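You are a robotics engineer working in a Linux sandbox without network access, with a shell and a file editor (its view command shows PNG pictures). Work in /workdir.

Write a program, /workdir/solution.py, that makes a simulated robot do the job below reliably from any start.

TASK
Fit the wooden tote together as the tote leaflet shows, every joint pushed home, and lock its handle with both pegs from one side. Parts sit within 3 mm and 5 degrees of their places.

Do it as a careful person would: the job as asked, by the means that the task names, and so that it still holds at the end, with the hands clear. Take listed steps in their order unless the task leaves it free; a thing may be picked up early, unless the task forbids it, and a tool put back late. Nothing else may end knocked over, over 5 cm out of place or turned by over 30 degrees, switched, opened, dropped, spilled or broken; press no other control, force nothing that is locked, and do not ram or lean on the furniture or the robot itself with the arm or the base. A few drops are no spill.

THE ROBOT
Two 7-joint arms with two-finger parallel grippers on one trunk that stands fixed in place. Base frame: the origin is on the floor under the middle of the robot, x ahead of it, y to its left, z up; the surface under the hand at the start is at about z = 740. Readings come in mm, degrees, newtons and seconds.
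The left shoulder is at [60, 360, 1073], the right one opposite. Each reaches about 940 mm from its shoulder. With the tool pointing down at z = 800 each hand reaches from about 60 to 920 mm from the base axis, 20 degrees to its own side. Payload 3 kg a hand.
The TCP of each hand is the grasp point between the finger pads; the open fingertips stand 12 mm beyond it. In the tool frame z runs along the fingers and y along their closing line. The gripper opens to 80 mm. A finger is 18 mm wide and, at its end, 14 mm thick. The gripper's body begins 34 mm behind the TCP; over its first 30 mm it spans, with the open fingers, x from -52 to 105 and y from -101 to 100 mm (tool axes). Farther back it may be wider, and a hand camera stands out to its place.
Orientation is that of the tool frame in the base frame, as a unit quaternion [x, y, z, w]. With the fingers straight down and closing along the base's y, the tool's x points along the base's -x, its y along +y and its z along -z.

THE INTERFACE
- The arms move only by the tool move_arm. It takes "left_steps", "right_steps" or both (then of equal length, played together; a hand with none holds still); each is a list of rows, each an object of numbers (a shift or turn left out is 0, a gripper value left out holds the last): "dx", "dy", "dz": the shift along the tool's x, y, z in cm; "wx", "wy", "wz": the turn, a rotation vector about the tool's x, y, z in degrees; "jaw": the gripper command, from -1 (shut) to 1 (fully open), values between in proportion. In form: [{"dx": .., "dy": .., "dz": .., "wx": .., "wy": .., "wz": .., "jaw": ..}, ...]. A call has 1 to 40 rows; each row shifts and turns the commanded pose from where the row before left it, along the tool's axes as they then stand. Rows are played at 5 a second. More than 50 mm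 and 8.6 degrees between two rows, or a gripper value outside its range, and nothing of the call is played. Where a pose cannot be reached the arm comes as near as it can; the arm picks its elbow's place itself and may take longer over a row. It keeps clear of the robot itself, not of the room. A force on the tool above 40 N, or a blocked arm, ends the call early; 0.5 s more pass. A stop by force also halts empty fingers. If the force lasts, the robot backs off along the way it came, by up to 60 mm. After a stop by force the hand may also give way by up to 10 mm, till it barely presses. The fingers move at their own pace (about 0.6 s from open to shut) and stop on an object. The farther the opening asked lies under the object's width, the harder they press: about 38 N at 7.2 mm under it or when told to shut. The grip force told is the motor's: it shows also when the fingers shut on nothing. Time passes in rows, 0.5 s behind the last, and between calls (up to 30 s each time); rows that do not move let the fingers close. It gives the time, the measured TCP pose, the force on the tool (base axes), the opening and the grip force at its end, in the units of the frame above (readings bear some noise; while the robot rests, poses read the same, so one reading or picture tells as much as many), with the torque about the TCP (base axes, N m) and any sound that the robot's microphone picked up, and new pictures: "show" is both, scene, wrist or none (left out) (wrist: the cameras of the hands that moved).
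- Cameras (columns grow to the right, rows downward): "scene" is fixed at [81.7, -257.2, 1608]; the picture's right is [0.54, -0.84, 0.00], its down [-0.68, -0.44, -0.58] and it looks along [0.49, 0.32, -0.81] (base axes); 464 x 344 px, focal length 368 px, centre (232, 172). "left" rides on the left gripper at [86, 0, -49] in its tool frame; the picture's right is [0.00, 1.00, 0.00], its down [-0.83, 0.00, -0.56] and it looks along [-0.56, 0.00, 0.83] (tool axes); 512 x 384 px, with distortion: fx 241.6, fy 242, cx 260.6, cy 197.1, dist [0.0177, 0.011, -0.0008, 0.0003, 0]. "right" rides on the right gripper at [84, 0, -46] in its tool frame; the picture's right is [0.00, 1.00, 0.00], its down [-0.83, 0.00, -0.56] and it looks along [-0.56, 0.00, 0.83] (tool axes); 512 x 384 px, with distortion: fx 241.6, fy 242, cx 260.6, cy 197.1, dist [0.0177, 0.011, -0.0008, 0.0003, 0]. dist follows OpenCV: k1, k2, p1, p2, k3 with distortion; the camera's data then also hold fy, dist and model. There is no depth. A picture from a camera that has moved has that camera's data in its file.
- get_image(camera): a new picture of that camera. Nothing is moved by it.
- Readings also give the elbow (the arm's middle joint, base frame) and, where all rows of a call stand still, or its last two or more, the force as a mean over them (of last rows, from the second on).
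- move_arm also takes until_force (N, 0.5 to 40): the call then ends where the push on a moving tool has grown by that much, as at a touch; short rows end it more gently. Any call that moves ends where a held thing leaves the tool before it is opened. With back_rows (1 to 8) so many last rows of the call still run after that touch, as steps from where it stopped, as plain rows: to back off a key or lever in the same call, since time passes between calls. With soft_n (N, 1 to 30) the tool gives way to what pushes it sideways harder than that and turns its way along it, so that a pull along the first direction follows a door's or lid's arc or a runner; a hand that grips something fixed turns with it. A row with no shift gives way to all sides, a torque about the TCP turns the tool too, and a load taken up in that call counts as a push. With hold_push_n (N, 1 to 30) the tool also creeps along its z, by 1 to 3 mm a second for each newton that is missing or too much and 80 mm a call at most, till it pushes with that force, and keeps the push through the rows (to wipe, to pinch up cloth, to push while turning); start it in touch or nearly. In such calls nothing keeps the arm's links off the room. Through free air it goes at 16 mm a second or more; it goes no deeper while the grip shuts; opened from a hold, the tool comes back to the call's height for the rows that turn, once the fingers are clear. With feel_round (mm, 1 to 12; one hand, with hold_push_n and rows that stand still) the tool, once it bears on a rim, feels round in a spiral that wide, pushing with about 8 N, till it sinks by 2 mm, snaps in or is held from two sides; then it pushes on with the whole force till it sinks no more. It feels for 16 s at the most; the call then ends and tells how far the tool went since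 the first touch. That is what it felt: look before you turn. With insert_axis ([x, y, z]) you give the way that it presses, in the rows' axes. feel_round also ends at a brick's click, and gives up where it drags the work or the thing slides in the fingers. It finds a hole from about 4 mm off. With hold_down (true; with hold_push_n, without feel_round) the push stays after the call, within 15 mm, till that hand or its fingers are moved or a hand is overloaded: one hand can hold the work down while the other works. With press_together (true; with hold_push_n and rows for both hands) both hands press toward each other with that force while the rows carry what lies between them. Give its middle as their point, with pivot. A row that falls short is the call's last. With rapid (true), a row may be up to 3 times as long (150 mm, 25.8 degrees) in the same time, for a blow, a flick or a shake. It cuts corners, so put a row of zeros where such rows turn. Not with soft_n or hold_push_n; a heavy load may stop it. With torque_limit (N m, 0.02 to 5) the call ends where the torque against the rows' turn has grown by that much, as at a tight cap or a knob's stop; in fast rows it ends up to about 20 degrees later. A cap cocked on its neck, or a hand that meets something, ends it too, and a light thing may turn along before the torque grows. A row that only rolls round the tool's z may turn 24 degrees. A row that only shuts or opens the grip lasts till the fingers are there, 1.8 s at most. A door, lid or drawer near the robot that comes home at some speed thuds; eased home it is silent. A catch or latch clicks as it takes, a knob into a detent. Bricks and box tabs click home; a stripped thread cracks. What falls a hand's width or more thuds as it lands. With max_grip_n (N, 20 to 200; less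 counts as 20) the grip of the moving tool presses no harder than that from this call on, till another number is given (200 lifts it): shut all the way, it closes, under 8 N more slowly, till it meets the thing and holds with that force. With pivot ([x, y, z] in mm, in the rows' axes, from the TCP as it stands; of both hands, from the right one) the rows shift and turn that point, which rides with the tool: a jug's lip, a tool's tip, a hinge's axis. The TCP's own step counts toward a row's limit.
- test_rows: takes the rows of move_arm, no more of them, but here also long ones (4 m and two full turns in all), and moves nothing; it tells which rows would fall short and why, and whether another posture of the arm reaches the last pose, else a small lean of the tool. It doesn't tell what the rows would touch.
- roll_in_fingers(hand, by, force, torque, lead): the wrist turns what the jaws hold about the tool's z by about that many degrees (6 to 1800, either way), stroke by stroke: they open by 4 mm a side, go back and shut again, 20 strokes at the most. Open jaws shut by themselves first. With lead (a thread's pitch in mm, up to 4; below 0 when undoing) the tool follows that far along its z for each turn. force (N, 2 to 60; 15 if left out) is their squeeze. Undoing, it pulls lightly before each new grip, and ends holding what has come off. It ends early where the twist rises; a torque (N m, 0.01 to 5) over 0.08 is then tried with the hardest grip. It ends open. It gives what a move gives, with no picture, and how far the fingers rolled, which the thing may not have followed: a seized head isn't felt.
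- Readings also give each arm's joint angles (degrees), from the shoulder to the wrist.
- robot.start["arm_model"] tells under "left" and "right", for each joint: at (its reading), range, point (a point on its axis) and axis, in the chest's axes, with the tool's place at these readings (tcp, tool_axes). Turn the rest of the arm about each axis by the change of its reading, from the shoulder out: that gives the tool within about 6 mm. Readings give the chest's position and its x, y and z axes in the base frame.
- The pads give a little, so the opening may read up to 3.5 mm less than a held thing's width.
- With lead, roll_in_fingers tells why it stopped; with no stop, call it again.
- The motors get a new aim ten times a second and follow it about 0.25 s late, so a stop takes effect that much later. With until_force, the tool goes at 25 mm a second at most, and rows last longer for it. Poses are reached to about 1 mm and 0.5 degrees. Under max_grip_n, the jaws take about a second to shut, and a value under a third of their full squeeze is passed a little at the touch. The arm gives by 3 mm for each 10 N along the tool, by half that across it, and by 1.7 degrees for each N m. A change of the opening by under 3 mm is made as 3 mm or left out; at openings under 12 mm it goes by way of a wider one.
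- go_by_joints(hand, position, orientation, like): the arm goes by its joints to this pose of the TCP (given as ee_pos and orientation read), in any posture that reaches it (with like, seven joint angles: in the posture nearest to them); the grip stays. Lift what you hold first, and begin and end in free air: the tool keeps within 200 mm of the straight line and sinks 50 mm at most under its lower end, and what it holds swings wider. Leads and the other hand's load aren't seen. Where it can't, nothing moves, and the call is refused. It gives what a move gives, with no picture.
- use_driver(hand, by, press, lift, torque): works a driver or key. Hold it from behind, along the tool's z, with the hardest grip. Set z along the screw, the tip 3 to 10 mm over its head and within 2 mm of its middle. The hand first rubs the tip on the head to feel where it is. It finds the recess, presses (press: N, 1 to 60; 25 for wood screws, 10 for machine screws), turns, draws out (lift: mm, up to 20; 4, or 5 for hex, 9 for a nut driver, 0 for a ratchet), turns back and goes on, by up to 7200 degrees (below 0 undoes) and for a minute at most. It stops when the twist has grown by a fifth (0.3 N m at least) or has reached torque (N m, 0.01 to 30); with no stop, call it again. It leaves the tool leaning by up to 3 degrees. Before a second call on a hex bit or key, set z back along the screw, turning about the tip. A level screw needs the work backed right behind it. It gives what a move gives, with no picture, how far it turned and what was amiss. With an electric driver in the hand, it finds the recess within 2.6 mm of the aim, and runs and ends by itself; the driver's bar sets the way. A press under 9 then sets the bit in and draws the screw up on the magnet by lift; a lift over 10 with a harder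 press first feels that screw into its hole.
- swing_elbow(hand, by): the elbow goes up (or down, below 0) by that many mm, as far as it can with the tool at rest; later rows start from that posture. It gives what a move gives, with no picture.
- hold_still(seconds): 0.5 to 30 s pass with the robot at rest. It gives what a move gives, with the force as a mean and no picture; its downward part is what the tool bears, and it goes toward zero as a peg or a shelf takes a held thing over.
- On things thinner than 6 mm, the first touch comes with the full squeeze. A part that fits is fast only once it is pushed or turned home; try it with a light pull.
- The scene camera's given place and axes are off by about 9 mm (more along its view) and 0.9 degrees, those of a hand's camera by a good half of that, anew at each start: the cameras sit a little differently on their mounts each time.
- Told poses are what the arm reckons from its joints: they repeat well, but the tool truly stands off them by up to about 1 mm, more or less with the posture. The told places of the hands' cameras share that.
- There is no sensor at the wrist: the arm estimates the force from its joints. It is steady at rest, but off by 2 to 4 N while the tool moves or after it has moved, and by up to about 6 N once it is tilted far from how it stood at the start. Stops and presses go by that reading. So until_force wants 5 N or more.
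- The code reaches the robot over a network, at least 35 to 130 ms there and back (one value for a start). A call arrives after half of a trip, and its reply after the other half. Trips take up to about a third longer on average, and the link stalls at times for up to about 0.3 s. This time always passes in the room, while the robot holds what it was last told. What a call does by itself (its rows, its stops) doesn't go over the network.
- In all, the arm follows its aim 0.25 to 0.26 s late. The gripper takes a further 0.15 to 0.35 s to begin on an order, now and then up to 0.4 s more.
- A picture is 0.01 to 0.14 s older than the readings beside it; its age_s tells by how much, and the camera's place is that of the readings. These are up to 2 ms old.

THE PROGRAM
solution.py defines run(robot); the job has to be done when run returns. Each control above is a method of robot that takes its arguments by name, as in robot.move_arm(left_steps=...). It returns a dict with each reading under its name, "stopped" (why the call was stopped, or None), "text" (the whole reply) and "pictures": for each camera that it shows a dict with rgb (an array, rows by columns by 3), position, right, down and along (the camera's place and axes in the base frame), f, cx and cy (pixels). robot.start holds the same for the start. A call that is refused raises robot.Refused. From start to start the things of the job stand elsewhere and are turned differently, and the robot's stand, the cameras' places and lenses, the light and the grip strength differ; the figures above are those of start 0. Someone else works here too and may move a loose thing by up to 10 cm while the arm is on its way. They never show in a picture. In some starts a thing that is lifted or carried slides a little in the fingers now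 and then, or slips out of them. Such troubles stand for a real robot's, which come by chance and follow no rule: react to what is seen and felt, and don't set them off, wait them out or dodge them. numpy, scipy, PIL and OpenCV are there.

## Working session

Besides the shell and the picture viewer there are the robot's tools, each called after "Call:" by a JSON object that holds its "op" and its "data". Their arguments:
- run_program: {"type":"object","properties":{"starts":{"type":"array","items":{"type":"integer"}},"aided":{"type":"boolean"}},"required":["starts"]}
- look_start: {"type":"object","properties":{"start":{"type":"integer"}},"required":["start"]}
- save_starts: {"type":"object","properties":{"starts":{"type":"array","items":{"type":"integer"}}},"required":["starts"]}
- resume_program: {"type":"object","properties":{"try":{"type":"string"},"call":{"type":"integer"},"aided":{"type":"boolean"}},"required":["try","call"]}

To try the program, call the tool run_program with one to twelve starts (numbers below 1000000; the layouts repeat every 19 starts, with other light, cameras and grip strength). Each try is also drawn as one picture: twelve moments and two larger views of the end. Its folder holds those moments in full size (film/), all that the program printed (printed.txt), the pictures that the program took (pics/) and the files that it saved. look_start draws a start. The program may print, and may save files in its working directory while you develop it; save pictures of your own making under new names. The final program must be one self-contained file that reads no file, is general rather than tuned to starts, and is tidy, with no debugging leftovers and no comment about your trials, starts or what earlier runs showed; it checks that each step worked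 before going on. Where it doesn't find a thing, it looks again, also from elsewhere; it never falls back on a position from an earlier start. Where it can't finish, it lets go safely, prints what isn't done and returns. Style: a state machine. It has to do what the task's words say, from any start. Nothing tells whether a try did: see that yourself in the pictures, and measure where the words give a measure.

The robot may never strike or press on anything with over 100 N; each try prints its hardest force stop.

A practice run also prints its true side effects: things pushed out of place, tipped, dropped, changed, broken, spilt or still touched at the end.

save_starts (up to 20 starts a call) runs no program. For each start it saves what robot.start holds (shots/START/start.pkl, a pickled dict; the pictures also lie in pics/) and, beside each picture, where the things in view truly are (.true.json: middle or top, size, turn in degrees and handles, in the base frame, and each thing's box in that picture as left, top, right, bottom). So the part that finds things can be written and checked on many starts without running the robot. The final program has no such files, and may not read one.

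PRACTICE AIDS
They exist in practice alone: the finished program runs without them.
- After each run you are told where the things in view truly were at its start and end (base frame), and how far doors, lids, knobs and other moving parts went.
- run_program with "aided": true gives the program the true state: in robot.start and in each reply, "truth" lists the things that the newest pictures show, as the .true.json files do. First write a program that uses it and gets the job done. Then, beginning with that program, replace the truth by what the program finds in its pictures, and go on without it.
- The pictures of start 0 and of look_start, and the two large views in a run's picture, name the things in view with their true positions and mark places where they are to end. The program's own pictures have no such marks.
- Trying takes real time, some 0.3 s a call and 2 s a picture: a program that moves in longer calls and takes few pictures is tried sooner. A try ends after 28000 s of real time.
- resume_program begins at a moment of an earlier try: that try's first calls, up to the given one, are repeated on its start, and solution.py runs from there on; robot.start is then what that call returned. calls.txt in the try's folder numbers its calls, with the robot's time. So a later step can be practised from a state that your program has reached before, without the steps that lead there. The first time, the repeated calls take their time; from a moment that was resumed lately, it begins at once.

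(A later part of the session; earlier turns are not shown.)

```bash
cd /workdir; cat src/50_job.py
```

```text
# ---------------------------------------------------------------- the job

SURVEY = {      # what each camera looks at first: target, distance, bearing, slope
    "left": [((690, 200, TABLE), 430, 0, 66), ((660, 500, TABLE), 430, 45, 60), ((660, 60, TABLE), 400, -65, 60)],
    "right": [((720, -80, TABLE), 430, 0, 66), ((640, 160, TABLE), 400, 70, 60), ((640, -160, TABLE), 400, -35, 64)],
}
PARKED = {"left": shift(260, 400, 1340) @ DOWN, "right": shift(360, -420, 1150) @ DOWN}
STIFFNESS = 2.1     # of the arm, N/mm
TALLEST = TABLE + 160
ON_TABLE = np.array([15, 15, 0.5, 0.1, 0.1, 8])
WIDE = (16, 14, 12, 9, 7, 5, 4, 3, 2.5, 2, 2)


IN_HAND = np.array([4, 1, 4, 1, 4, 1])
ON_STAND = np.array([5, 5, 1, 0.5, 0.5, 4])
NUDGED = np.array([5, 5, 1, 0.3, 0.3, 3])



ACROSS = [(0, 0), (0, 0.6), (0, -0.6), (0.4, 0), (0, 1.2), (0, -1.2), (1.2, 0), (-1.2, 0), (1.2, 0.6), (-1.2, -0.6),
          (1.2, -0.6), (-1.2, 0.6), (0, 1.8), (0, -1.8)]
ALONG = [(0, 0), (0.8, 0), (-0.8, 0), (0, 0.4), (0, -0.4), (1.6, 0), (-1.6, 0), (0.8, 0.4), (-0.8, -0.4), (2.4, 0), (-2.4, 0)]
AROUND = [(0, 0), *[radius * np.array([np.sin(angle), np.cos(angle)]) for radius, count in ((0.9, 5), (1.8, 9))
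                    for angle in np.arange(count) * 4 * np.pi / count]]
LAP = [(56, 6, ACROSS), (28, -6, ALONG)]    # first into the slots, a little to one end; then along them till the notches meet
STAGES = {      # where edges meet on the way in: distance from home, shift along the joint before it, offsets to try
    "end": [(17, 0, ACROSS)], "side": LAP, "divider": LAP, "lid": [(6, 0, AROUND)], "handle": [],
    "peg": [(63, 0, AROUND), (42, 0, AROUND), (24, 0, AROUND)],
}


FORKING = [     # the handle's way into its forks; see tipped()
    [(-3.5, -3.5, -3.5, -4, -4, 0), (-3.5, -3.5, -3.5, -4, -8, 22), (-3.5, -3.5, -3.5, 4.5, -5, 22)],
    [(-3.5, 0, -3.5, 4.5, -5, 22)], [(2.5, 0, -3.5, 4.5, -5, 22)], [(2.5, 0.3, -3.5, 4.5, 4.5, 22)], [(2.5, 1, 1, 4.5, 4.5, 22)],
    [(2, 3, 3, 4.5, 4.5, 10), (1.5, 4, 4, 5, 5, 4), (1.5, 4.2, 4.2, 7, 7, 0)], [(0, 0, 0, 7, 7, 0)], [(0, 0, 0, 12, 12, 0)]]


def tipped(lead, side, along, across1, across2, depth1, depth2, roll):
    """The handle's pose off its seat, rolled so that its lower edge on that side hangs lowest.

    The edge stands across toward that side, and depth deep, in the leading fork (1) and in the other (2).
    """
    edge = shift(0, 9 * side, -15)
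    middle = shift(lead * along, side * (across1 + across2) / 2, TRAVEL["handle"] - (depth1 + depth2) / 2)
    slant = twist(np.array([0, 0, 0, 0, depth1 - depth2, side * (across1 - across2)]) * lead / 200)
    return middle @ edge @ slant @ turn(X, -side * roll) @ inv(edge)


class Job:
    """The state machine.  Each state is a method that returns the next state."""

    def __init__(self, robot):
        self.robot = robot
        self.arms = [Arm(robot, hand) for hand in HANDS]
        self.room = Room(540, 820)
        self.tote = []
        self.arm = self.part = self.grip = self.seat = None

    def run(self, state):
        troubles = 0
        while state:
            snapshot(self, state)
            try:
                state = state()
            except Trouble as trouble:
                log("Trouble:", trouble)
                troubles += 1
                state = self.align if "not go in" in str(trouble) and troubles < 4 else None

    # ------------------------------------------------------------ moving about

    def outline(self, arm, tool):
        """Points on the hand and its load with the tool at that pose."""
        points = hand_shape(round(arm.gap)).points
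        if arm.load:
            points = np.vstack([points, apply(arm.load.pose, arm.load.shape.points)])
        return apply(tool, points)

    def raised(self, arm, tool, joints, least):
        """A pose above the given one from which the arm can swing over everything, drawn in by least or more, and its joints."""
        rise = max(0, TALLEST + 45 - self.outline(arm, tool)[:, 2].min())
        inward = unit((arm.chain.points[0] - tool[:3, 3]) * (1, 1, 0))
        for pull in range(least, 200, 15):
            pose = shift(*(pull * inward + rise * Z)) @ tool
            found = arm.chain.solve(pose, joints, joints[2])
            if found is not None and found[3] > 45:
                return pose, found
        raise Trouble("no room to lift the hand")

    def swing_room(self, arm, first, last):
        """Least distance of the hand and its load from the wall and the leaflets on a way by the joints."""
        return min(self.room.free(self.outline(arm, arm.chain.forward(joints)[0])) for joints in np.linspace(first, last, 12))

    def travel(self, arm, target, joints):
        """Lift the hand, swing it over to above the target and lower it there."""
        here = arm.aim
        for pull in (0, 60, 120):
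            (start, first), (over, last) = self.raised(arm, here, arm.joints, pull), self.raised(arm, target, joints, pull)
            if self.swing_room(arm, first, last) < 12 and pull < 120:
                continue
            if apart(start, arm.aim)[0] > 10 and not arm.path([shift(z=start[2, 3] - arm.aim[2, 3]) @ arm.aim, start][-1 - bool(pull):], 30):
                raise Trouble("the hand was stopped as it rose")
            if arm.swing(over, last):
                break
        else:
            raise Trouble("the arm did not get over")
        if not arm.path([shift(z=over[2, 3] - target[2, 3]) @ target, target][-1 - bool(pull):], 30):
            raise Trouble("the hand was stopped as it came down")

    def go(self, arm, target):
        _, joints = self.room.posture(arm, [target])
        if joints is None:
            raise Trouble("out of reach")
        self.travel(arm, target, joints)

    def park(self, arm):
        if apart(arm.aim, PARKED[arm.hand])[0] > 20:
            self.go(arm, PARKED[arm.hand])

    def other(self, arm):
        return self.arms[1 - self.arms.index(arm)]

    # ------------------------------------------------------------ finding the things

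    def survey(self):
        views = [arm.view(self.robot.start) for arm in self.arms]
        for arm in self.arms:
            self.park(self.other(arm))
            for sight in SURVEY[arm.hand]:
                self.go(arm, gaze(arm, *sight))
                views.append(arm.look())
        bodies = []
        for name, group in kit().items():
            plan = Plan(views)
            _, place = plan.spot(group, 1)[0]
            bodies.append(Body([Thing(thing.kind, place @ thing.pose) for thing in group], ON_TABLE, place @ shift(z=TABLE)))
            fit(views, bodies[-1:], self.room.things, WIDE if name == "floor" else COARSE, self.arms if name == "floor" else ())
            self.room.things += bodies[-1].things
        fit(views, bodies, (), COARSE, self.arms)
        log("survey", [round(b.match, 2) for b in bodies], [untwist(inv(a.told_mount) @ a.mount)[:3] for a in self.arms])
        self.room.wall, self.room.leaflet = plan.wall(), plan.leaflet()
        log("wall", self.room.wall, self.room.leaflet)
        self.tote = bodies[0].things[:]
        return self.choose

    def loose(self, kind):
        return [thing for thing in self.room.things if thing.kind == kind and thing not in self.tote]

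    def choose(self):
        kind = next((kind for kind in ORDER if self.loose(kind)), None)
        if kind is None:
            return self.finish
        floor = self.tote[0].pose
        taken = [inv(floor) @ thing.pose for thing in self.tote if thing.kind == kind]
        seats = [seat for seat in SEATS[kind] if all(apart(seat, pose)[0] > 65 for pose in taken)]
        if kind == "peg" and taken:
            seats = [seat for seat in seats if apart(seat, taken[0])[1] < 20 or seat[1, 3] * taken[0][1, 3] > 0]
        parts = self.loose(kind)
        moves = {(p, s): plan_move(self.room, self.arms, part, floor @ seat) for p, part in enumerate(parts) for s, seat in enumerate(seats)}
        best = None
        for order in itertools.permutations(range(len(seats)), len(parts)):
            if kind == "peg" and len({seats[s][1, 3] for s in order}) > 1:
                continue
            costs = [moves[p, s][0] if moves[p, s] else 100 for p, s in enumerate(order)]
            p = int(np.argmin(costs))
            if best is None or sum(costs) < best[0]:
                best = sum(costs), parts[p], moves[p, order[p]]
        _, self.part, move = best
        if move is None:
            raise Trouble(f"no way to bring the {kind}")
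        cost, self.arm, self.grip, seat = move
        self.seat = inv(floor) @ seat
        log("choose", kind, self.arm.hand, round(cost, 1), self.grip.name)
        return self.fetch

    # ------------------------------------------------------------ taking a part

    def fetch(self):
        arm, part, grip = self.arm, self.part, self.grip
        self.park(self.other(arm))
        arm.jaws(grip.opening)
        _, joints = self.room.posture(arm, [shift(z=up) @ part.pose @ grip.onset for up in (0, 90)])
        self.travel(arm, shift(z=90) @ part.pose @ grip.onset, joints)
        views = []
        for up in (90, 35):
            if views:
                arm.line(shift(z=up) @ part.pose @ grip.onset)
            views.append(arm.look())
            body = Body([part], ON_TABLE if part.kind in ("lid", "handle") else ON_STAND)
            fit(views, [body], self.room.things, COARSE)
            log("  see", part.kind, views[-1].id, told(body), check(part))
            if body.match < 0.45:
                raise Trouble(f"the {part.kind} is not where it was")
        if not arm.line(part.pose @ grip.onset, 10, until_force=12):
            raise Trouble(f"the fingers met something at the {part.kind}")
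        arm.jaws(0)
        log("  gap", arm.gap, arm.force)
        if abs(arm.gap - grip.width) > 3:
            raise Trouble(f"the fingers missed the {part.kind}")
        part.pose, part.holder, arm.load = inv(grip.tool), arm, part
        if not (arm.line(shift(z=40) @ arm.aim, 10) and arm.line(shift(z=50) @ arm.aim)):
            raise Trouble(f"the {part.kind} stuck as it was lifted")
        self.in_hand(arm, arm.look())
        return self.bring

    def in_hand(self, arm, view):
        part = arm.load
        down = view.tool[2, :3]
        slides = [shift(*-down * slide) @ turn(Y, pivot) for slide in (0, 6, 12, 18, 24) for pivot in (0, -5, 5, -11, 11, -20, 20)]
        body = best_fit([view], Body([part], IN_HAND, np.eye(4)), slides, self.room.things, 0.66 if part.kind == "peg" else 0.75)
        log("  in hand", view.id, told(body), arm.gap)
        if arm.gap < self.grip.width - 4:
            raise Trouble(f"the {part.kind} slipped out")

    # ------------------------------------------------------------ fitting a part

    def sight(self, views):
        views.append(self.arm.look())
        self.in_hand(self.arm, views[-1])
        tote = Body(self.tote, NUDGED)
        fit(views, [tote], self.room.things, COARSE if len(views) == 1 else FINE)
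        log("  tote", told(tote), check(self.tote[0]))
        if tote.match < 0.6:
            raise Trouble("the tote is not where it was")

    def tool_for(self, distance, up=0):
        """The tool's pose with the held part that far short of its seat."""
        return shift(z=up) @ short_of(self.part.kind, self.tote[0].pose @ self.seat, distance) @ inv(self.part.pose)

    def overlook(self):
        """A pose above the seat from which the camera looks down on the nearer joint."""
        kind = self.part.kind
        tool = self.tool_for(TRAVEL[kind] + (10 if kind == "peg" else 5), 50)
        aside = 65 * self.near_side() * self.joint_axes()[:, 1] if kind == "handle" else 0
        return shift(*unit(tool[:3, 0] * (1, 1, 0)) * (40 if kind in ("side", "handle") else 0) + aside) @ tool

    def near_side(self):
        """1 if the arm's shoulder lies on the positive side across the joint, else -1."""
        return np.sign(apply(inv(self.tote[0].pose @ self.seat), self.arm.chain.points[0])[1])

    def bring(self):
        travel = TRAVEL[self.part.kind]
        _, joints = self.room.posture(self.arm, [self.tool_for(0), self.tool_for(travel, 40)])
        self.travel(self.arm, self.overlook(), joints)
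        return self.align

    def align(self):
        arm, hover = self.arm, TRAVEL[self.part.kind] + (6 if self.part.kind == "peg" else 12)
        views = []
        if apart(arm.aim, self.overlook())[0] > 5:
            arm.path([self.tool_for(hover, 43), self.overlook()])
        self.sight(views)
        arm.path([self.tool_for(hover, 43), shift(z=2) @ self.tool_for(hover) @ turn(Z, 1.3)], 15)
        arm.line(self.tool_for(hover))
        for _ in range(2):
            self.sight(views)
            miss = untwist(inv(arm.pose) @ self.tool_for(hover))
            log("  askew", miss * [1, 1, 1, 57, 57, 57])
            if np.degrees(np.linalg.norm(miss[3:])) < 0.3:
                break
            arm.settle(arm.aim @ twist(miss))
        return self.start_peg if self.part.kind == "peg" else self.insert

    def joint_axes(self):
        """Columns: along the joint, across it, and out of it."""
        axes = (self.tote[0].pose @ self.seat)[:3, :3]
        return axes @ np.array([Y, Z, -X]).T if self.part.kind == "peg" else axes

    def tip(self):
        """How far the leading end of the held part stands from home, in the joint's axes."""
        lead = np.array(LEADS[self.part.kind])
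        return (apply(self.arm.pose @ self.part.pose, lead) - apply(self.tote[0].pose @ self.seat, lead)) @ self.joint_axes()

    def insert(self):
        arm, kind, axes = self.arm, self.part.kind, self.joint_axes()
        for distance in (6, 3):
            arm.line(shift(*axes @ ((0, 0, TRAVEL[kind] + distance) - self.tip() + BIAS.get(kind, 0))) @ arm.aim, 8)
        home, idle = shift(*axes[:, 2] * -self.tip()[2]) @ arm.aim, arm.rest()
        log("    from", self.tip()); torque0 = arm.torque

        def advance(*stops, **options):
            """Aim the tip at these places in turn.  True if it got to the last one freely."""
            arm.path([shift(*axes @ stop) @ home for stop in stops], 5, rest=2, **options)
            lag = self.tip()[2] - stops[-1][2] + (arm.force - idle) @ axes[:, 2] / STIFFNESS
            log("    ", np.array(stops[-1]), self.tip(), ((arm.force - idle) @ axes).round(1), (arm.torque - torque0) @ axes, round(lag, 1))
            return not arm.stopped and lag < 2.3

        aside = np.zeros(2)
        if kind == "handle":
            seat = self.tote[0].pose @ self.seat
            lead, side = np.sign(arm.pose[:3, 0] @ seat[:3, 0]), self.near_side()
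            for way in FORKING:
                arm.path([seat @ tipped(lead, side, *stop) @ inv(seat) @ home for stop in way], 4, rest=2)
                log("    roll", way[-1], self.tip(), ((arm.force - idle) @ axes).round(1))
            self.in_hand(arm, arm.look())
        for catch, along, taps in STAGES[kind]:
            stops = [(*aside, catch + 4)] if catch < TRAVEL[kind] else []
            for aside in aside + (along, 0) + np.array(taps):
                if advance(*stops, (*aside, catch + 2), (*aside, catch - 3.7)) and (catch < 10 or advance((*aside, catch - 9))):
                    break
                stops = [(*aside, catch + 3)]
            else:
                arm.line(shift(*axes[:, 2] * (TRAVEL[kind] + 10)) @ home, 8)
                raise Trouble(f"the {kind} did not go in")
        if kind == "peg":
            arm.look()
        if not advance((*aside, max(self.grip.short, 2)), until_force=10):
            log("    NOT FREE")
        if not self.grip.short:
            advance((*aside, -8 if kind != "peg" else -2))
            if self.tip()[2] > 2:
                raise Trouble(f"the {kind} did not go home")
            advance((*aside, 0))
        return self.release

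    def start_peg(self):
        arm, axes = self.arm, self.joint_axes()
        arm.jaws(15.5)
        log("    gap", arm.gap)
        arm.line(shift(*axes @ ((0, 0, 75) - self.tip())) @ arm.aim, 8)
        end = min((thing for thing in self.tote if thing.kind == "end"), key=lambda end: apart(end.pose, self.tote[0].pose @ self.seat)[0])
        upright = Thing("end", end.pose)
        body = Body([upright], np.array([0.5, 0.5, 0.3, 1, 0.2, 0.5]))
        fit([arm.look()], [body], [thing for thing in self.room.things if thing is not end], FINE)
        hole = apply(self.tote[0].pose @ self.seat, np.zeros(3))
        off = (apply(upright.pose @ inv(end.pose), hole) - hole) @ axes * (1, 0, 0)
        log("    upright", told(body), off)
        for distance in (70, 67, 64.5):
            arm.line(shift(*axes @ ((0, 0, distance) + off - self.tip())) @ arm.aim, 3, rest=2)
            log("    ", distance, self.tip(), arm.force @ axes)
        peg = arm.aim @ self.part.pose
        for ahead, angle in ((1.5, 14), (3, -14), (4.5, 14), (6, -14), (9, 14), (13, -14), (16, 0)):
            arm.line(peg @ shift(ahead) @ turn(X, angle) @ inv(self.part.pose), rest=2)
            log("    ", 64.5 - ahead, self.tip(), arm.force @ axes)
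        self.sight([])
        log("    started", self.tip())
        if self.tip()[2] > 55:
            arm.line(shift(*axes[:, 2] * 25) @ arm.aim, 8)
            raise Trouble("the peg did not go in")
        return self.push_peg

    def push_peg(self):
        arm, part, axes = self.arm, self.part, self.joint_axes()
        distance = self.tip()[2]
        arm.jaws(28)
        part.pose, part.holder, arm.load = arm.pose @ part.pose, None, None
        arm.line(shift(*axes[:, 2] * 17) @ arm.aim, 8)
        arm.jaws(0)
        home = shift(*axes[:, 2] * -(distance + 5)) @ arm.aim
        for distance in (36, 18, 0, -2):
            arm.line(shift(*axes[:, 2] * distance) @ home, 4, rest=2)
            view = arm.look()
            tote = Body(self.tote, NUDGED)
            fit([view], [tote], [t for t in self.room.things if t is not part], COARSE)
            peg = Body([part], np.array([4, 1, 1, 0.1, 2, 2]))
            best_fit([view], peg, [short_of("peg", self.tote[0].pose @ self.seat, max(distance, 0) + d) for d in (0, 5, 10)], self.room.things)
            log("    pushed", distance, view.id, told(tote), round(peg.match, 2), peg.count, untwist(inv(self.tote[0].pose @ self.seat) @ part.pose) * [1, 1, 1, 57, 57, 57], arm.force @ axes)
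        arm.line(shift(*axes[:, 2] * 8) @ arm.aim, 8)
        return self.release

    def release(self):
        arm, part = self.arm, self.part
        if arm.load:
            arm.jaws(self.grip.width + 8)
        part.pose, part.holder, arm.load = self.tote[0].pose @ self.seat, None, None
        self.tote.append(part)
        arm.line(shift(z=70) @ arm.aim, 15)
        view, body, rest = arm.look(), Body([part], np.array([2, 2, 5, 2, 2, 2])), Body(self.tote[:-1], NUDGED)
        fit([view], [body, rest], self.room.things, COARSE)
        log("  seated", view.id, told(body), told(rest), check(part))
        part.pose = self.tote[0].pose @ self.seat
        return self.choose

    def finish(self):
        for arm in self.arms:
            self.park(arm)
```

```bash
cd /workdir; cat dev/log.py dev/main.py dev/build.py dev/lib.py dev/t5.py dev/t8.py dev/t7.py dev/crop.py dev/brief.py dev/taps.py; ls runs | tail -30; du -sh runs; df -h . | tail -1
```

```text
# ---- dev instrumentation
import pickle as _pk, time as _tm, traceback as _tb, base64 as _b64
_LOG=open('log.txt','w'); _VIEWS=[]; _T0=_tm.time(); _N=[0]; _TRUE={}; _SNAP={}; BIAS={}; _NOW=[0]
np.set_printoptions(precision=2,suppress=True,linewidth=220)
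def log(*a): print(*a,file=_LOG,flush=True)
def show(T): return f"{T[:3,3].round(2)} yaw {heading(T):.2f} tilt {np.degrees(T[2,:2]).round(2)}"
def told(b): return f"m {b.match:.2f}/{b.count} {(untwist(inv(b.first)@b.frame)*[1,1,1,57,57,57]).round(1)}"
_NAMES={'peg':'locking peg','long stand':'long board stand','short stand':'short board stand','peg rest':'peg rest'}
def check(t):
    P=t.pose if t.holder is None else t.holder.pose@t.pose
    c=apply(P,t.shape.bounds.mean(0)); L=[np.array(x['centre']) for x in _TRUE.get('now',[]) if x['name']==_NAMES.get(t.kind,'tote '+t.kind)]
    return 'true-est '+str(min((p-c for p in L),key=np.linalg.norm).round(1)) if L else ''
_view0=Arm.view
def _view(self,reply):
    v=_view0(self,reply)
    v.id=len(_VIEWS); p=dict(reply['pictures'][self.hand]); p['rgb']=cv2.imencode('.png',p['rgb'])[1]
    tr=reply.get('truth'); _TRUE['now']=tr if isinstance(tr,list) else sum((x if isinstance(x,list) else x.get('things',[]) for x in tr.values()),[]) if tr else []
    _VIEWS.append(dict(hand=self.hand,picture=p,tool=v.tool,gap=self.gap,told=self.told_mount,mount=getattr(self,'mount',self.told_mount).copy(),joints=self.joints,truth=_TRUE['now'],t=reply.get('time_s'),
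        things=[(t.kind,t.place(v)) for t in _JOB[0].room.things] if _JOB else []))
    return v
Arm.view=_view; _JOB=[]
def dump(): _pk.dump(_VIEWS,open('views.pkl','wb')); _pk.dump(_SNAP,open('snap.pkl','wb'))
_read0=Arm.read
def _read(self,reply):
    _read0(self,reply); _NOW[0]=reply['time_s']; self.torque=np.array(reply[self.hand+'_ft_torque'])
    t=reply.get('text','')
    for l in t.split('\n'):
        if 'click' in l or 'thud' in l or 'sound' in l: log('    SOUND',l[:200])
    if reply.get('stopped'): log('    STOP',self.hand,reply['stopped'][:150])
Arm.read=_read
def snapshot(J,state):
    _JOB[:]=[J]; T=J.room.things
    log(f'== {state.__name__} t={_NOW[0]} real={_tm.time()-_T0:.0f}')
    ix=lambda t: T.index(t) if t in T else None
    _SNAP[_NOW[0]]=dict(state=state.__name__,wall=(J.room.wall,J.room.leaflet),tote=[ix(t) for t in J.tote],part=ix(J.part),seat=J.seat,
        grip=J.grip and dict(vars(J.grip)),arm=J.arm and J.arms.index(J.arm),
        things=[(t.kind,t.pose,t.holder and J.arms.index(t.holder)) for t in T],
        arms=[dict(aim=a.aim,mount=a.mount,told_mount=a.told_mount,chain=dict(vars(a.chain)),load=ix(a.load)) for a in J.arms])
def restore(robot,blob):
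    S=_pk.loads(_b64.b64decode(blob)); J=Job.__new__(Job); J.robot=robot; J.arms=[]
    for h,d in zip(HANDS,S['arms']):
        a=Arm.__new__(Arm); a.robot,a.hand,a.side=robot,h,1 if h=='left' else -1; a.read(robot.start); vars(a).update(d)
        a.chain=Chain.__new__(Chain); vars(a.chain).update(d['chain']); J.arms.append(a)
    A=J.arms; Job.__init__(J,robot,A) if Job.__init__.__code__.co_argcount>2 else None
    J.room=Room(*S['wall']); T=J.room.things=[Thing(k,p,None if h is None else A[h]) for k,p,h in S['things']]
    g=lambda i: None if i is None else T[i]
    for a in A: a.load=g(a.load)
    J.tote=[T[i] for i in S['tote']]; J.part=g(S['part']); J.seat=S['seat']; J.arm=None if S['arm'] is None else A[S['arm']]; J.grip=None
    if S['grip']: J.grip=Grip.__new__(Grip); vars(J.grip).update(S['grip'])
    _JOB[:]=[J]
    return J,getattr(J,S['state'])
def run(robot):
    try:
        if robot.start['time_s']>1: J,st=restore(robot,BLOBS[min(BLOBS,key=lambda t:abs(t-robot.start['time_s']))])
        else: J=Job(robot); st=J.survey
        if 'experiment' in globals(): experiment(J,st)
        else: J.run(st)
    except Exception: log(_tb.format_exc())
    log('END',_NOW[0]); dump()
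"""build.py [extra.py] [run:time ...]"""
import sys,glob,pickle,base64,os
os.chdir('/workdir'); a=sys.argv[1:]
s=''.join(open(f).read() for f in sorted(glob.glob('src/*.py')))+open('dev/log.py').read()
if a and a[0].endswith('.py'): s+=open(a.pop(0)).read()
blobs={}
for x in a:
    run,t=x.split(':')
    S=pickle.load(open(f'runs/{run}/snap.pkl','rb')); t=min(S,key=lambda u:abs(u-float(t))); blobs[t]=base64.b64encode(pickle.dumps(S[t])).decode()
    print(run,S[t]['state'],t,'call',min((l.split() for l in open(f'runs/{run}/calls.txt')),key=lambda l:abs(float(l[1])-t))[0])
open('solution.py','w').write(s+f'BLOBS={blobs!r}\n'+open('dev/main.py').read()); compile(open('solution.py').read(),'s','exec')
import glob, pickle, sys, time
exec(''.join(open(f).read() for f in sorted(glob.glob('/workdir/src/*.py'))))
from mont import grid
np.set_printoptions(precision=2,suppress=True,linewidth=200)
_A=np.radians(34.23)
M0=np.eye(4); M0[:3,:3]=np.array([[0,1,0],[-np.cos(_A),0,-np.sin(_A)],[-np.sin(_A),0,np.cos(_A)]]).T; M0[:3,3]=86,0,-49.3
class FakeArm:
    def __init__(s,name): s.name=name; s.mount=M0.copy(); s.told_mount=M0.copy(); s.pose=np.eye(4)
def oldviews(path,arms):
    out=[]
    for d in pickle.load(open(path,'rb')):
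        if 'tcp' not in d: out.append(None); continue
        p=d['pictures'][d['cam']]; u,_,vt=np.linalg.svd(np.array([p['right'],p['down'],p['along']]).T)
        T=np.eye(4); T[:3,:3]=u@vt@M0[:3,:3].T; T[:3,3]=d['tcp'][0]
        gap=d['last'][d['cam']+'_finger_gap'] if 'last' in d else 80
        v=View(arms[d['cam']],p,T,gap); v.d=d; out.append(v)
    return out
def draw(view,things,k=2,others=None,label=None):
    im=cv2.resize(view.rgb[:,:,::-1],None,fx=k,fy=k,interpolation=cv2.INTER_CUBIC)
    tones=view.tones
    for t in things:
        P,W=visible_edges(view,t,list(things)+list(others or []))
        if not len(P): continue
        T=t.place(view); uv=view.project(apply(T,P))[0]; al=view.project(apply(T,P+W))[0]-uv
        off,c=find_edges(tones,uv,unit(al)[:,::-1]*(-1,1),2)
        for p,o,cc in zip(uv,off,c):
            col=(0,255,0) if abs(o)<0.6 and cc>3 else ((255,255,0) if cc<=3 else (255,0,255))
            cv2.circle(im,tuple((((p+.5)*k-.5)*16).astype(int)),14 if k>1 else 8,col,-1,cv2.LINE_AA,4)
    if label: cv2.putText(im,label,(5,18),0,0.55,(0,0,255),2)
    return im
def rect(v,T,w,h,k=6,plane='xz',gain=1.0):
    from v0 import ticks
    a,b=np.meshgrid(np.arange(-w*k,w*k+1)/k,np.arange(h[1]*k,h[0]*k-1,-1)/k)
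    P=np.zeros((a.size,3)); P[:,'xyz'.index(plane[0])]=a.ravel(); P[:,'xyz'.index(plane[1])]=b.ravel()
    uv=v.pixels(apply(inv(v.camera)@T,P)).reshape(*a.shape,2).astype(np.float32)
    return ticks(cv2.remap(v.rgb[:,:,::-1].copy(),uv[...,0],uv[...,1],cv2.INTER_CUBIC),w,h,k,gain)
def at(x,y,z,yaw): return shift(x,y,z)@turn(Z,yaw)
def show(T): return f"{T[:3,3].round(2)} yaw {heading(T):.2f} tilt {np.degrees(T[2,:2]).round(2)}"

def load(path):
    D=pickle.load(open(path+'/views.pkl','rb')); arms={}; V=[]
    for d in D:
        if d['hand'] not in arms:
            a=arms[d['hand']]=FakeArm(d['hand']); a.hand=d['hand']; a.told_mount=d['told']; a.mount=d['told'].copy()
        if d['picture']['rgb'].ndim<3: d['picture']['rgb']=cv2.imdecode(d['picture']['rgb'],1)
        v=View(arms[d['hand']],d['picture'],d['tool'],d['gap']); v.d=d; V.append(v)
    return V,arms
def sheet(V,n=4,k=1.0,path='/workdir/tmp/m.png'):
    ims=[]
    for i,v in enumerate(V):
        im=cv2.resize(v.rgb[:,:,::-1],None,fx=k,fy=k,interpolation=cv2.INTER_AREA if k<1 else cv2.INTER_CUBIC); cv2.putText(im,str(i),(5,18),0,.6,(0,0,255),2); ims.append(im)
    cv2.imwrite(path,grid(ims,n))
def ortho(V,z=740,xs=(250,1200),ys=(-600,950),res=2.5):
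    gx,gy=np.meshgrid(np.arange(xs[1],xs[0],-res),np.arange(ys[1],ys[0],-res),indexing='ij')
    P=np.c_[gx.ravel(),gy.ravel(),np.full(gx.size,z)]
    out=np.zeros((gx.size,3),np.uint8); best=np.full(gx.size,-1.)
    for v in V:
        uv,ok=v.project(P); q=unit(v.camera[:3,3]-P)[:,2]*ok
        m=ok&(q>best); best[m]=q[m]; i=uv[m].round().astype(int); out[m]=v.rgb[i[:,1],i[:,0],::-1]
    im=out.reshape(*gx.shape,3).copy()
    for x in range(300,1200,100): cv2.putText(im,str(x),(0,int((xs[1]-x)/res)+4),0,.35,(0,255,255),1); cv2.line(im,(28,int((xs[1]-x)/res)),(im.shape[1],int((xs[1]-x)/res)),(0,160,160),1) if x%200==0 else 0
    for y in range(-400,1000,200): cv2.putText(im,str(y),(int((ys[1]-y)/res)-10,im.shape[0]-4),0,.35,(0,255,255),1); cv2.line(im,(int((ys[1]-y)/res),0),(int((ys[1]-y)/res),im.shape[0]-15),(0,160,160),1)
    return im
import json
def truth(s):
    out={}
    for f in glob.glob(f'/workdir/shots/{s%19}/pics/*.true.json'):
        for t in json.load(open(f))['things']: out[(t['name'],tuple(t['centre']))]=t
    return list(out.values())
def true_scene(s):
    """Room built from the saved truth and survey fits."""
    T=truth(s); th=[]; g=lambda n:[t for t in T if t['name']==n]
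    for n,k,z in (('tote floor','floor',758),('tote end','end',760),('tote side','side',760),('tote divider','divider',760),('tote lid','lid',746),('tote handle','handle',755)):
        for t in g(n): th.append(Thing(k,at(*t['centre'][:2],z,t['yaw']+(90 if k=='lid' else 0))))
    for t in g('locking peg'): th.append(Thing('peg',at(*t['centre'][:2],760,t['yaw']-90)@shift(-24)))
    of=lambda k:[t for t in th if t.kind==k]
    d=max(of('divider'),key=lambda t:t.pose[1,3]); th.append(Thing('long stand',d.pose@shift(0,27,-20)))
    d=of('side'); T0=d[0].pose.copy(); T0[:3,3]=(d[0].pose[:3,3]+d[1].pose[:3,3])/2; th.append(Thing('short stand',T0@shift(z=-20)))
    d=of('peg'); T0=d[0].pose.copy(); T0[:3,3]=(d[0].pose[:3,3]+d[1].pose[:3,3])/2; th.append(Thing('peg rest',T0@shift(27,0,-20)))
    w=max((t['centre'] for t in g('wing nut')),key=lambda c:c[1])
    r=Room(w[1]+1030,w[0]+288); r.things=th; return r
def fake_arms():
    st=pickle.load(open('/workdir/shots/0/start.pkl','rb')); A=[]
    for h in HANDS:
        a=FakeArm(h); a.hand=h; a.chain=Chain(st,h); A.append(a)
    return A
from lib import *
A=fake_arms()
for s in range(19):
    r=true_scene(s)
    t0=time.time(); floor=r.things[0]; line=f'{s:2d}'
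    for k in ORDER:
        parts=[t for t in r.things if t.kind==k]; seats=[floor.pose@x for x in SEATS[k]]
        groups=[seats[:2],seats[2:]] if k=='peg' else [seats]
        opts=[]
        for g in groups:
            for perm in itertools.permutations(g):
                ms=[plan_move(r,A,p,x) for p,x in zip(parts,perm)]; opts.append((sum(m[0] if m else 100 for m in ms),ms,perm))
        _,ms,perm=min(opts,key=lambda o:o[0])
        for p,m,x in zip(parts,ms,perm):
            if not m: line+=f' | {k} NONE'; p.pose=x; continue
            c,arm,grip,seat=m; n=grip.name; p.pose=seat
            line+=f' | {k[0]}{arm.hand[0].upper()} {c:.1f} {n[0][0]:.0f},{n[2]}'+(f',{n[3]},{n[4]}' if k=='handle' else '')
    print(line,f'{time.time()-t0:.0f}s')
from lib import *
A=fake_arms()
def prep(s,upto):
    r=true_scene(s); floor=r.things[0]
    for k in ORDER[:ORDER.index(upto)]:
        for p,x in zip([t for t in r.things if t.kind==k],SEATS[k]): p.pose=floor.pose@x
    return r,floor
if __name__=='__main__':
  for s,k in ((3,'divider'),(13,'divider'),(16,'divider'),(15,'lid'),(15,'side'),(14,'handle'),(1,'peg'),(14,'peg'),(17,'peg')):
    r,floor=prep(s,k); print(s,k,'floor',show(floor.pose),r.wall,r.leaflet)
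    for p in [t for t in r.things if t.kind==k]:
        print('  part',show(p.pose))
        G=GRIPS[k]; rooms=[r.hand_room(p.pose@g.onset,g.opening,[p]) for g in G]
        for i in np.argsort(rooms)[::-1][:6 if k=='divider' else 2]:
            g=G[i]; print('     ',g.name,round(rooms[i],1),[round(r.posture(a,[shift(z=u)@p.pose@g.onset for u in (0,90)])[0],1) for a in A],
                 [[round(r.posture(a,[shift(z=u)@floor.pose@x@turn(Z,f)@g.tool for u in (0,90)])[0],1) for a in A] for x in SEATS[k][:2] for f in (0,180)])
from lib import *
def pic(run,i,k=2):
    V,A=load('/workdir/runs/'+run); v=V[i]; v.arm.mount=v.d['mount']; T=[Thing(k_,p) for k_,p in v.d['things']]
    return draw(v,T,k,label=f'{run} {i}')
if __name__=='__main__': cv2.imwrite('../tmp/m.png',grid([pic(a.split(':')[0],int(a.split(':')[1]),float(sys.argv[2])) for a in sys.argv[3:]],int(sys.argv[1])))
import sys; sys.path.insert(0,'/workdir/dev')
from lib import *
V,A=load('/workdir/runs/'+sys.argv[1]); ims=[]
x0,x1,y0,y1=map(int,sys.argv[2].split(',')); k=float(sys.argv[3])
for i in map(int,sys.argv[5:]):
    im=cv2.resize(V[i].rgb[y0:y1,x0:x1,::-1],None,fx=k,fy=k,interpolation=cv2.INTER_CUBIC); cv2.putText(im,str(i),(5,18),0,.6,(0,0,255),2); ims.append(im)
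cv2.imwrite('/workdir/tmp/m.png',grid(ims,int(sys.argv[4])))
import sys,re,glob
for d in sorted(glob.glob(f'/workdir/runs/{sys.argv[1]}*')):
    print('#',d.split('/')[-1]); pat=sys.argv[2] if len(sys.argv)>2 else 'choose |Trouble|Error|STOP|SOUND|END|NOT'
    for l in open(d+'/log.txt'):
        if re.search(pat,l) and not l.startswith('== choose'): print(l.rstrip()[:170])
import sys,re,glob
for d in sorted(glob.glob(f'/workdir/runs/{sys.argv[1]}*')):
    out=[]; 
    for l in open(d+'/log.txt'):
        if l.startswith('choose '): out.append([l.split()[1][:3],0,0,''])
        elif re.match(r'     \[',l) and out:
            if float(l.split()[-1])>=2.3 and not re.match(r' +\[[^\]]*-[82]\. *\]',l): out[-1][1]+=1
        elif l.startswith('Trouble') and out: out[-1][3]+='!'
        elif 'STOP' in l and out: out[-1][3]+='s'
        elif l.startswith('END'): end=l.split()[1]
    print(d.split('/')[-1],' '.join(f'{k}:{n}{t}' for k,n,_,t in out),end)
012_start0
013_start0
014_start0
015_start0
015_start1
015_start2
015_start4
016_start0
016_start1
016_start2
016_start4
017_start4
018_start1
019_start0
019_start10
019_start11
019_start2
019_start4
019_start6
019_start7
019_start9
020_start2
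021_start2
022_start2
023_start2
024_start2
025_start2
026_start2
027_start2
028_start2
968M	runs
/dev/vda        252G  2.4G   79G   3% /
```

View /workdir/start0/pics/000_scene.png

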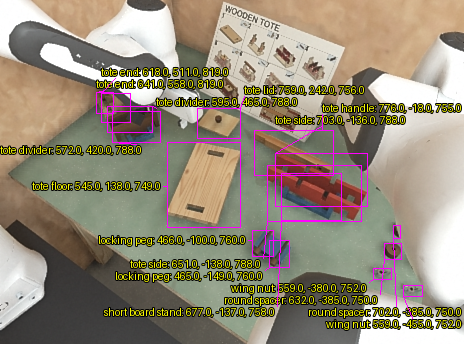

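```bash
cd /workdir; cat runs/028_start2/log.txt; cat runs/027_start2/log.txt | tail -22; cat runs/025_start2/log.txt | tail -50; ls runs/028_start2 runs/028_start2/film
```

```text
== fetch t=486.7 real=1
  see peg 0 m 0.97/91 [ 1.1 -0.1  0.1  0.   0.1 -0.1] 
  see peg 1 m 0.93/182 [0.1 0.  0.5 0.  0.1 0. ] 
  gap 17.0 [ 0.8 -0.9  3.2]
  in hand 2 m 0.95/81 [ 1.1  0.1 -0.2 -0.  -1.2  0.2] 17.0
== bring t=505.8 real=18
== align t=511.5 real=24
  in hand 3 m 0.96/81 [-0.  -0.   0.  -0.   0.1  0. ] 17.0
  tote m 0.86/266 [-0.1 -0.   0.9 -0.   0.   0.1] 
  in hand 4 m 0.90/81 [ 0.   0.  -0.1  0.  -0.1 -0. ] 17.0
  tote m 0.80/452 [-0.  -0.1  0.6  0.1 -0.1 -0.1] 
  askew [-0.12  0.05 -0.65  0.16 -0.12  0.14]
== start_peg t=515.9 real=28
    gap 17.4
    upright m 0.75/37 [-0.  -0.1 -0.   0.3 -0.1  0.1] [-0.8 -0.   0. ]
     70 [-0.36  0.6  69.94] [0.72 2.1  0.75]
     67 [-0.36  0.3  67.35] [-0.29  2.3   2.06]
     64.5 [-1.2  -0.8  64.41] [-0.21  2.8   1.34]
     63.0 [-0.8  -0.52 62.84] [ 0.58  0.1  -0.41]
     61.5 [-1.14  0.44 61.42] [0.66 1.6  2.58]
     60.0 [-0.97  0.16 60.21] [0.45 1.4  3.26]
     58.5 [-1.09 -0.62 58.55] [-0.88  1.3   1.35]
     55.5 [-1.11 -0.32 56.36] [-0.97  2.2   1.4 ]
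     51.5 [-0.91 -0.54 51.84] [0.74 2.2  1.87]
     48.5 [-0.81 -0.41 48.88] [-1.53  0.8   2.26]
  in hand 6 m 0.83/47 [ 2.1  0.1 -0.4  0.   1.5 -0.1] 17.4
  tote m 0.19/166 [-1.5 -2.  -0.3 -0.1  0.  -1.1] 
Trouble: the tote is not where it was
END 537.7
  in hand 2 m 0.78/82 [ 0.2  0.   0.7 -0.  -0.8  0.9] 17.0
== bring t=506.0 real=20
== align t=511.7 real=27
  in hand 3 m 0.94/81 [ 0.9 -0.  -0.5  0.  -0.2 -0.1] 17.0
  tote m 0.87/260 [-0.1 -0.1  0.9 -0.1  0.   0.1] 
  in hand 4 m 0.89/81 [ 0.   0.  -0.1  0.  -0.2 -0.1] 17.0
  tote m 0.80/450 [-0.2 -0.  -0.   0.   0.2  0. ] 
  askew [-0.24 -0.37  0.06 -0.11 -0.04  0.32]
  in hand 5 m 0.91/81 [ 0.   0.   0.   0.   0.1 -0. ] 17.0
  tote m 0.78/638 [-0.   0.1 -0.3  0.2  0.1  0. ] 
  askew [ 0.18 -0.36 -0.46 -0.21 -0.31 -0.01]
== start_peg t=520.6 real=37
    gap 17.4
     70 [-0.15 -0.27 70.05] [-0.72  1.89  1.04]
     67 [ 0.33  0.34 67.09] [ 0.03  1.   -0.58]
     64.5 [-0.42  0.33 64.33] [1.47 1.81 0.7 ]
     58 [ 0.56  0.65 58.41] [-0.04  0.89  3.85]
     49 [ 0.09  0.46 48.62] [-0.09  0.69  3.31]
  in hand 6 m 0.82/49 [ 1.1  0.  -0.6  0.   0.9 -0.3] 17.4
  tote m 0.21/161 [-2.3 -2.3  0.6 -0.1  0.4 -1.4] 
Trouble: the tote is not where it was
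END 531.4
  seated 4 m 0.95/184 [-0.1  0.2  2.1 -0.5 -0.5  0.1] m 0.86/708 [ 0.  -0.3  0.7 -0.1  0.2  0.1] 
== choose t=486.7 real=60
choose peg left 3.1 ((-13, 0, 0), 180, 0, 0, 0)
== fetch t=486.7 real=60
  see peg 5 m 0.86/116 [ 1.  -0.  -0.  -0.  -0.  -0.1] 
  see peg 6 m 0.83/229 [-0.1  0.1 -0.2 -0.  -0.2  0.1] 
  gap 17.0 [ 1.4 -0.3  2.5]
  in hand 7 m 0.73/104 [-0.4  0.1 -0.9 -0.  -1.5  0.6] 17.0
== bring t=506.3 real=74
== align t=512.2 real=82
  in hand 8 m 0.76/103 [-0.1 -0.  -0.1  0.  -0.6 -0.1] 17.0
  tote m 0.86/253 [-0.  -0.1  0.9 -0.1  0.   0.1] 
  in hand 9 m 0.75/103 [-0.   0.  -0.3  0.  -0.5 -0.1] 17.0
  tote m 0.82/427 [-0.3  0.1 -0.2  0.1  0.1  0. ] 
  askew [ 0.47  0.09 -0.2  -0.11  0.54  0.17]
  in hand 10 m 0.73/103 [-0.  -0.  -0.3 -0.  -0.3  0. ] 17.0
  tote m 0.81/604 [-0.   0.1 -0.1  0.1  0.2  0. ] 
  askew [ 0.28 -0.16 -0.22 -0.29  0.09  0.04]
== insert t=521.3 real=93
    from [-0.76  0.73 66.1 ]
     [ 0.   0.  59.3] [-0.68  2.22 60.87] [-0.5 -0.2  1.5] [ 0.14 -0.06 -0.02] 2.3
     [ 0.  0. 54.] [-0.68  1.47 55.01] [0.9 1.4 1.9] [ 0.12 -0.07  0.16] 1.9
     [ 0.   0.  38.3] [-0.18  1.37 39.43] [-1.4  1.1  3.8] [-0.02 -0.04 -0.02] 2.9
     [ 0.   0.9 38.3] [ 0.01  2.77 40.11] [-0.3  1.2  3. ] [-0.03 -0.09 -0.1 ] 3.2
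     [ 0.53 -0.73 38.3 ] [ 0.48  1.05 40.32] [-1.1  0.7  2.3] [ 0.   -0.12 -0.17] 3.1
     [-0.86  0.28 38.3 ] [-1.1   2.34 40.13] [0.7 1.  1.8] [ 0.13 -0.1   0.03] 2.7
     [ 0.86  0.28 38.3 ] [ 0.64  2.18 40.01] [-1.4  0.2  3.1] [-0.04 -0.02 -0.08] 3.2
     [-0.53 -0.73 38.3 ] [-0.41  1.49 40.56] [-2.   1.1  2.3] [-0.01  0.06 -0.25] 3.3
     [ 0.   1.8 38.3] [-0.41  4.37 39.76] [-0.6  0.5  1.4] [ 0.1   0.13 -0.1 ] 2.1
     [ 0.   1.8 33. ] [-0.58  4.47 34.44] [-0.7  1.3  2.6] [ 0.02  0.06 -0.05] 2.7
     [ 1.77  0.31 38.3 ] [ 1.35  1.78 39.59] [-1.   1.2 -0.2] [ 0.15  0.   -0.12] 1.2
     [ 1.77  0.31 33.  ] [ 1.5   2.51 35.17] [-0.7  1.   1.1] [ 0.16  0.06 -0.05] 2.7
     [ 0.62 -1.69 38.3 ] [ 0.6   0.78 39.65] [-0.4  0.5 -1.7] [ 0.17 -0.01 -0.07] 0.5
     [ 0.62 -1.69 33.  ] [ 0.18  0.8  35.41] [-0.4  1.4  2.5] [ 0.01 -0.05 -0.  ] 3.6
     [-1.56 -0.9  38.3 ] [-1.32  0.88 39.86] [-0.3  1.4 -0.6] [ 0.27 -0.03 -0.11] 1.3
     [-1.56 -0.9  33.  ] [-2.29  1.45 35.23] [-0.5  1.   1. ] [ 0.26 -0.02 -0.15] 2.7
     [-1.16  1.38 38.3 ] [-0.67  3.06 40.3 ] [-1.2  0.7 -0.1] [ 0.03 -0.05 -0.07] 2.0
     [-1.16  1.38 33.  ] [-1.05  3.49 35.25] [-1.1  1.2  2. ] [ 0.01 -0.07 -0.09] 3.2
     [ 1.16  1.38 38.3 ] [ 1.11  3.98 40.49] [ 0.7  0.1 -2.2] [0.21 0.   0.04] 1.2
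     [ 1.16  1.38 33.  ] [ 0.86  4.61 35.49] [-0.6  1.4  1.7] [ 0.02  0.1  -0.08] 3.3
     [ 1.56 -0.9  38.3 ] [ 1.46  1.51 40.67] [-1.1  1.2  0.5] [ 0.02  0.   -0.09] 2.6
     [-0.62 -1.69 38.3 ] [-1.31  0.88 40.53] [ 0.1 -0.4 -0.6] [ 0.08 -0.04  0.03] 1.9
     [-0.62 -1.69 33.  ] [-1.26  1.19 35.88] [-0.5  0.1  1.4] [ 0.07  0.03 -0.1 ] 3.5
     [-1.77  0.31 38.3 ] [-2.14  2.65 40.5 ] [-0.4  1.1  0.4] [ 0.01  0.   -0.04] 2.4
Trouble: the peg did not go in
== align t=570.3 real=154
  in hand 11 m 0.70/104 [ 1.7  0.   0.2  0.   5.2 -0.5] 17.0
  tote m 0.25/257 [ 1.1 -0.9 -0.  -0.2 -0.1 -0.9] 
Trouble: the tote is not where it was
END 572.5
runs/028_start2:
calls.txt
film
film.png
log.txt
pics
printed.txt
snap.pkl
solution.py
views.pkl

runs/028_start2/film:
00_486s.png
01_486s.png
02_486s.png
03_512s.png
04_512s.png
05_512s.png
06_512s.png
07_512s.png
08_512s.png
09_538s.png
10_538s.png
11_538s.png
```

```bash
cd /workdir/dev; python t7.py 2 1.5 028_start2:2 028_start2:4 028_start2:5 028_start2:6
```

```text
(no output)
```

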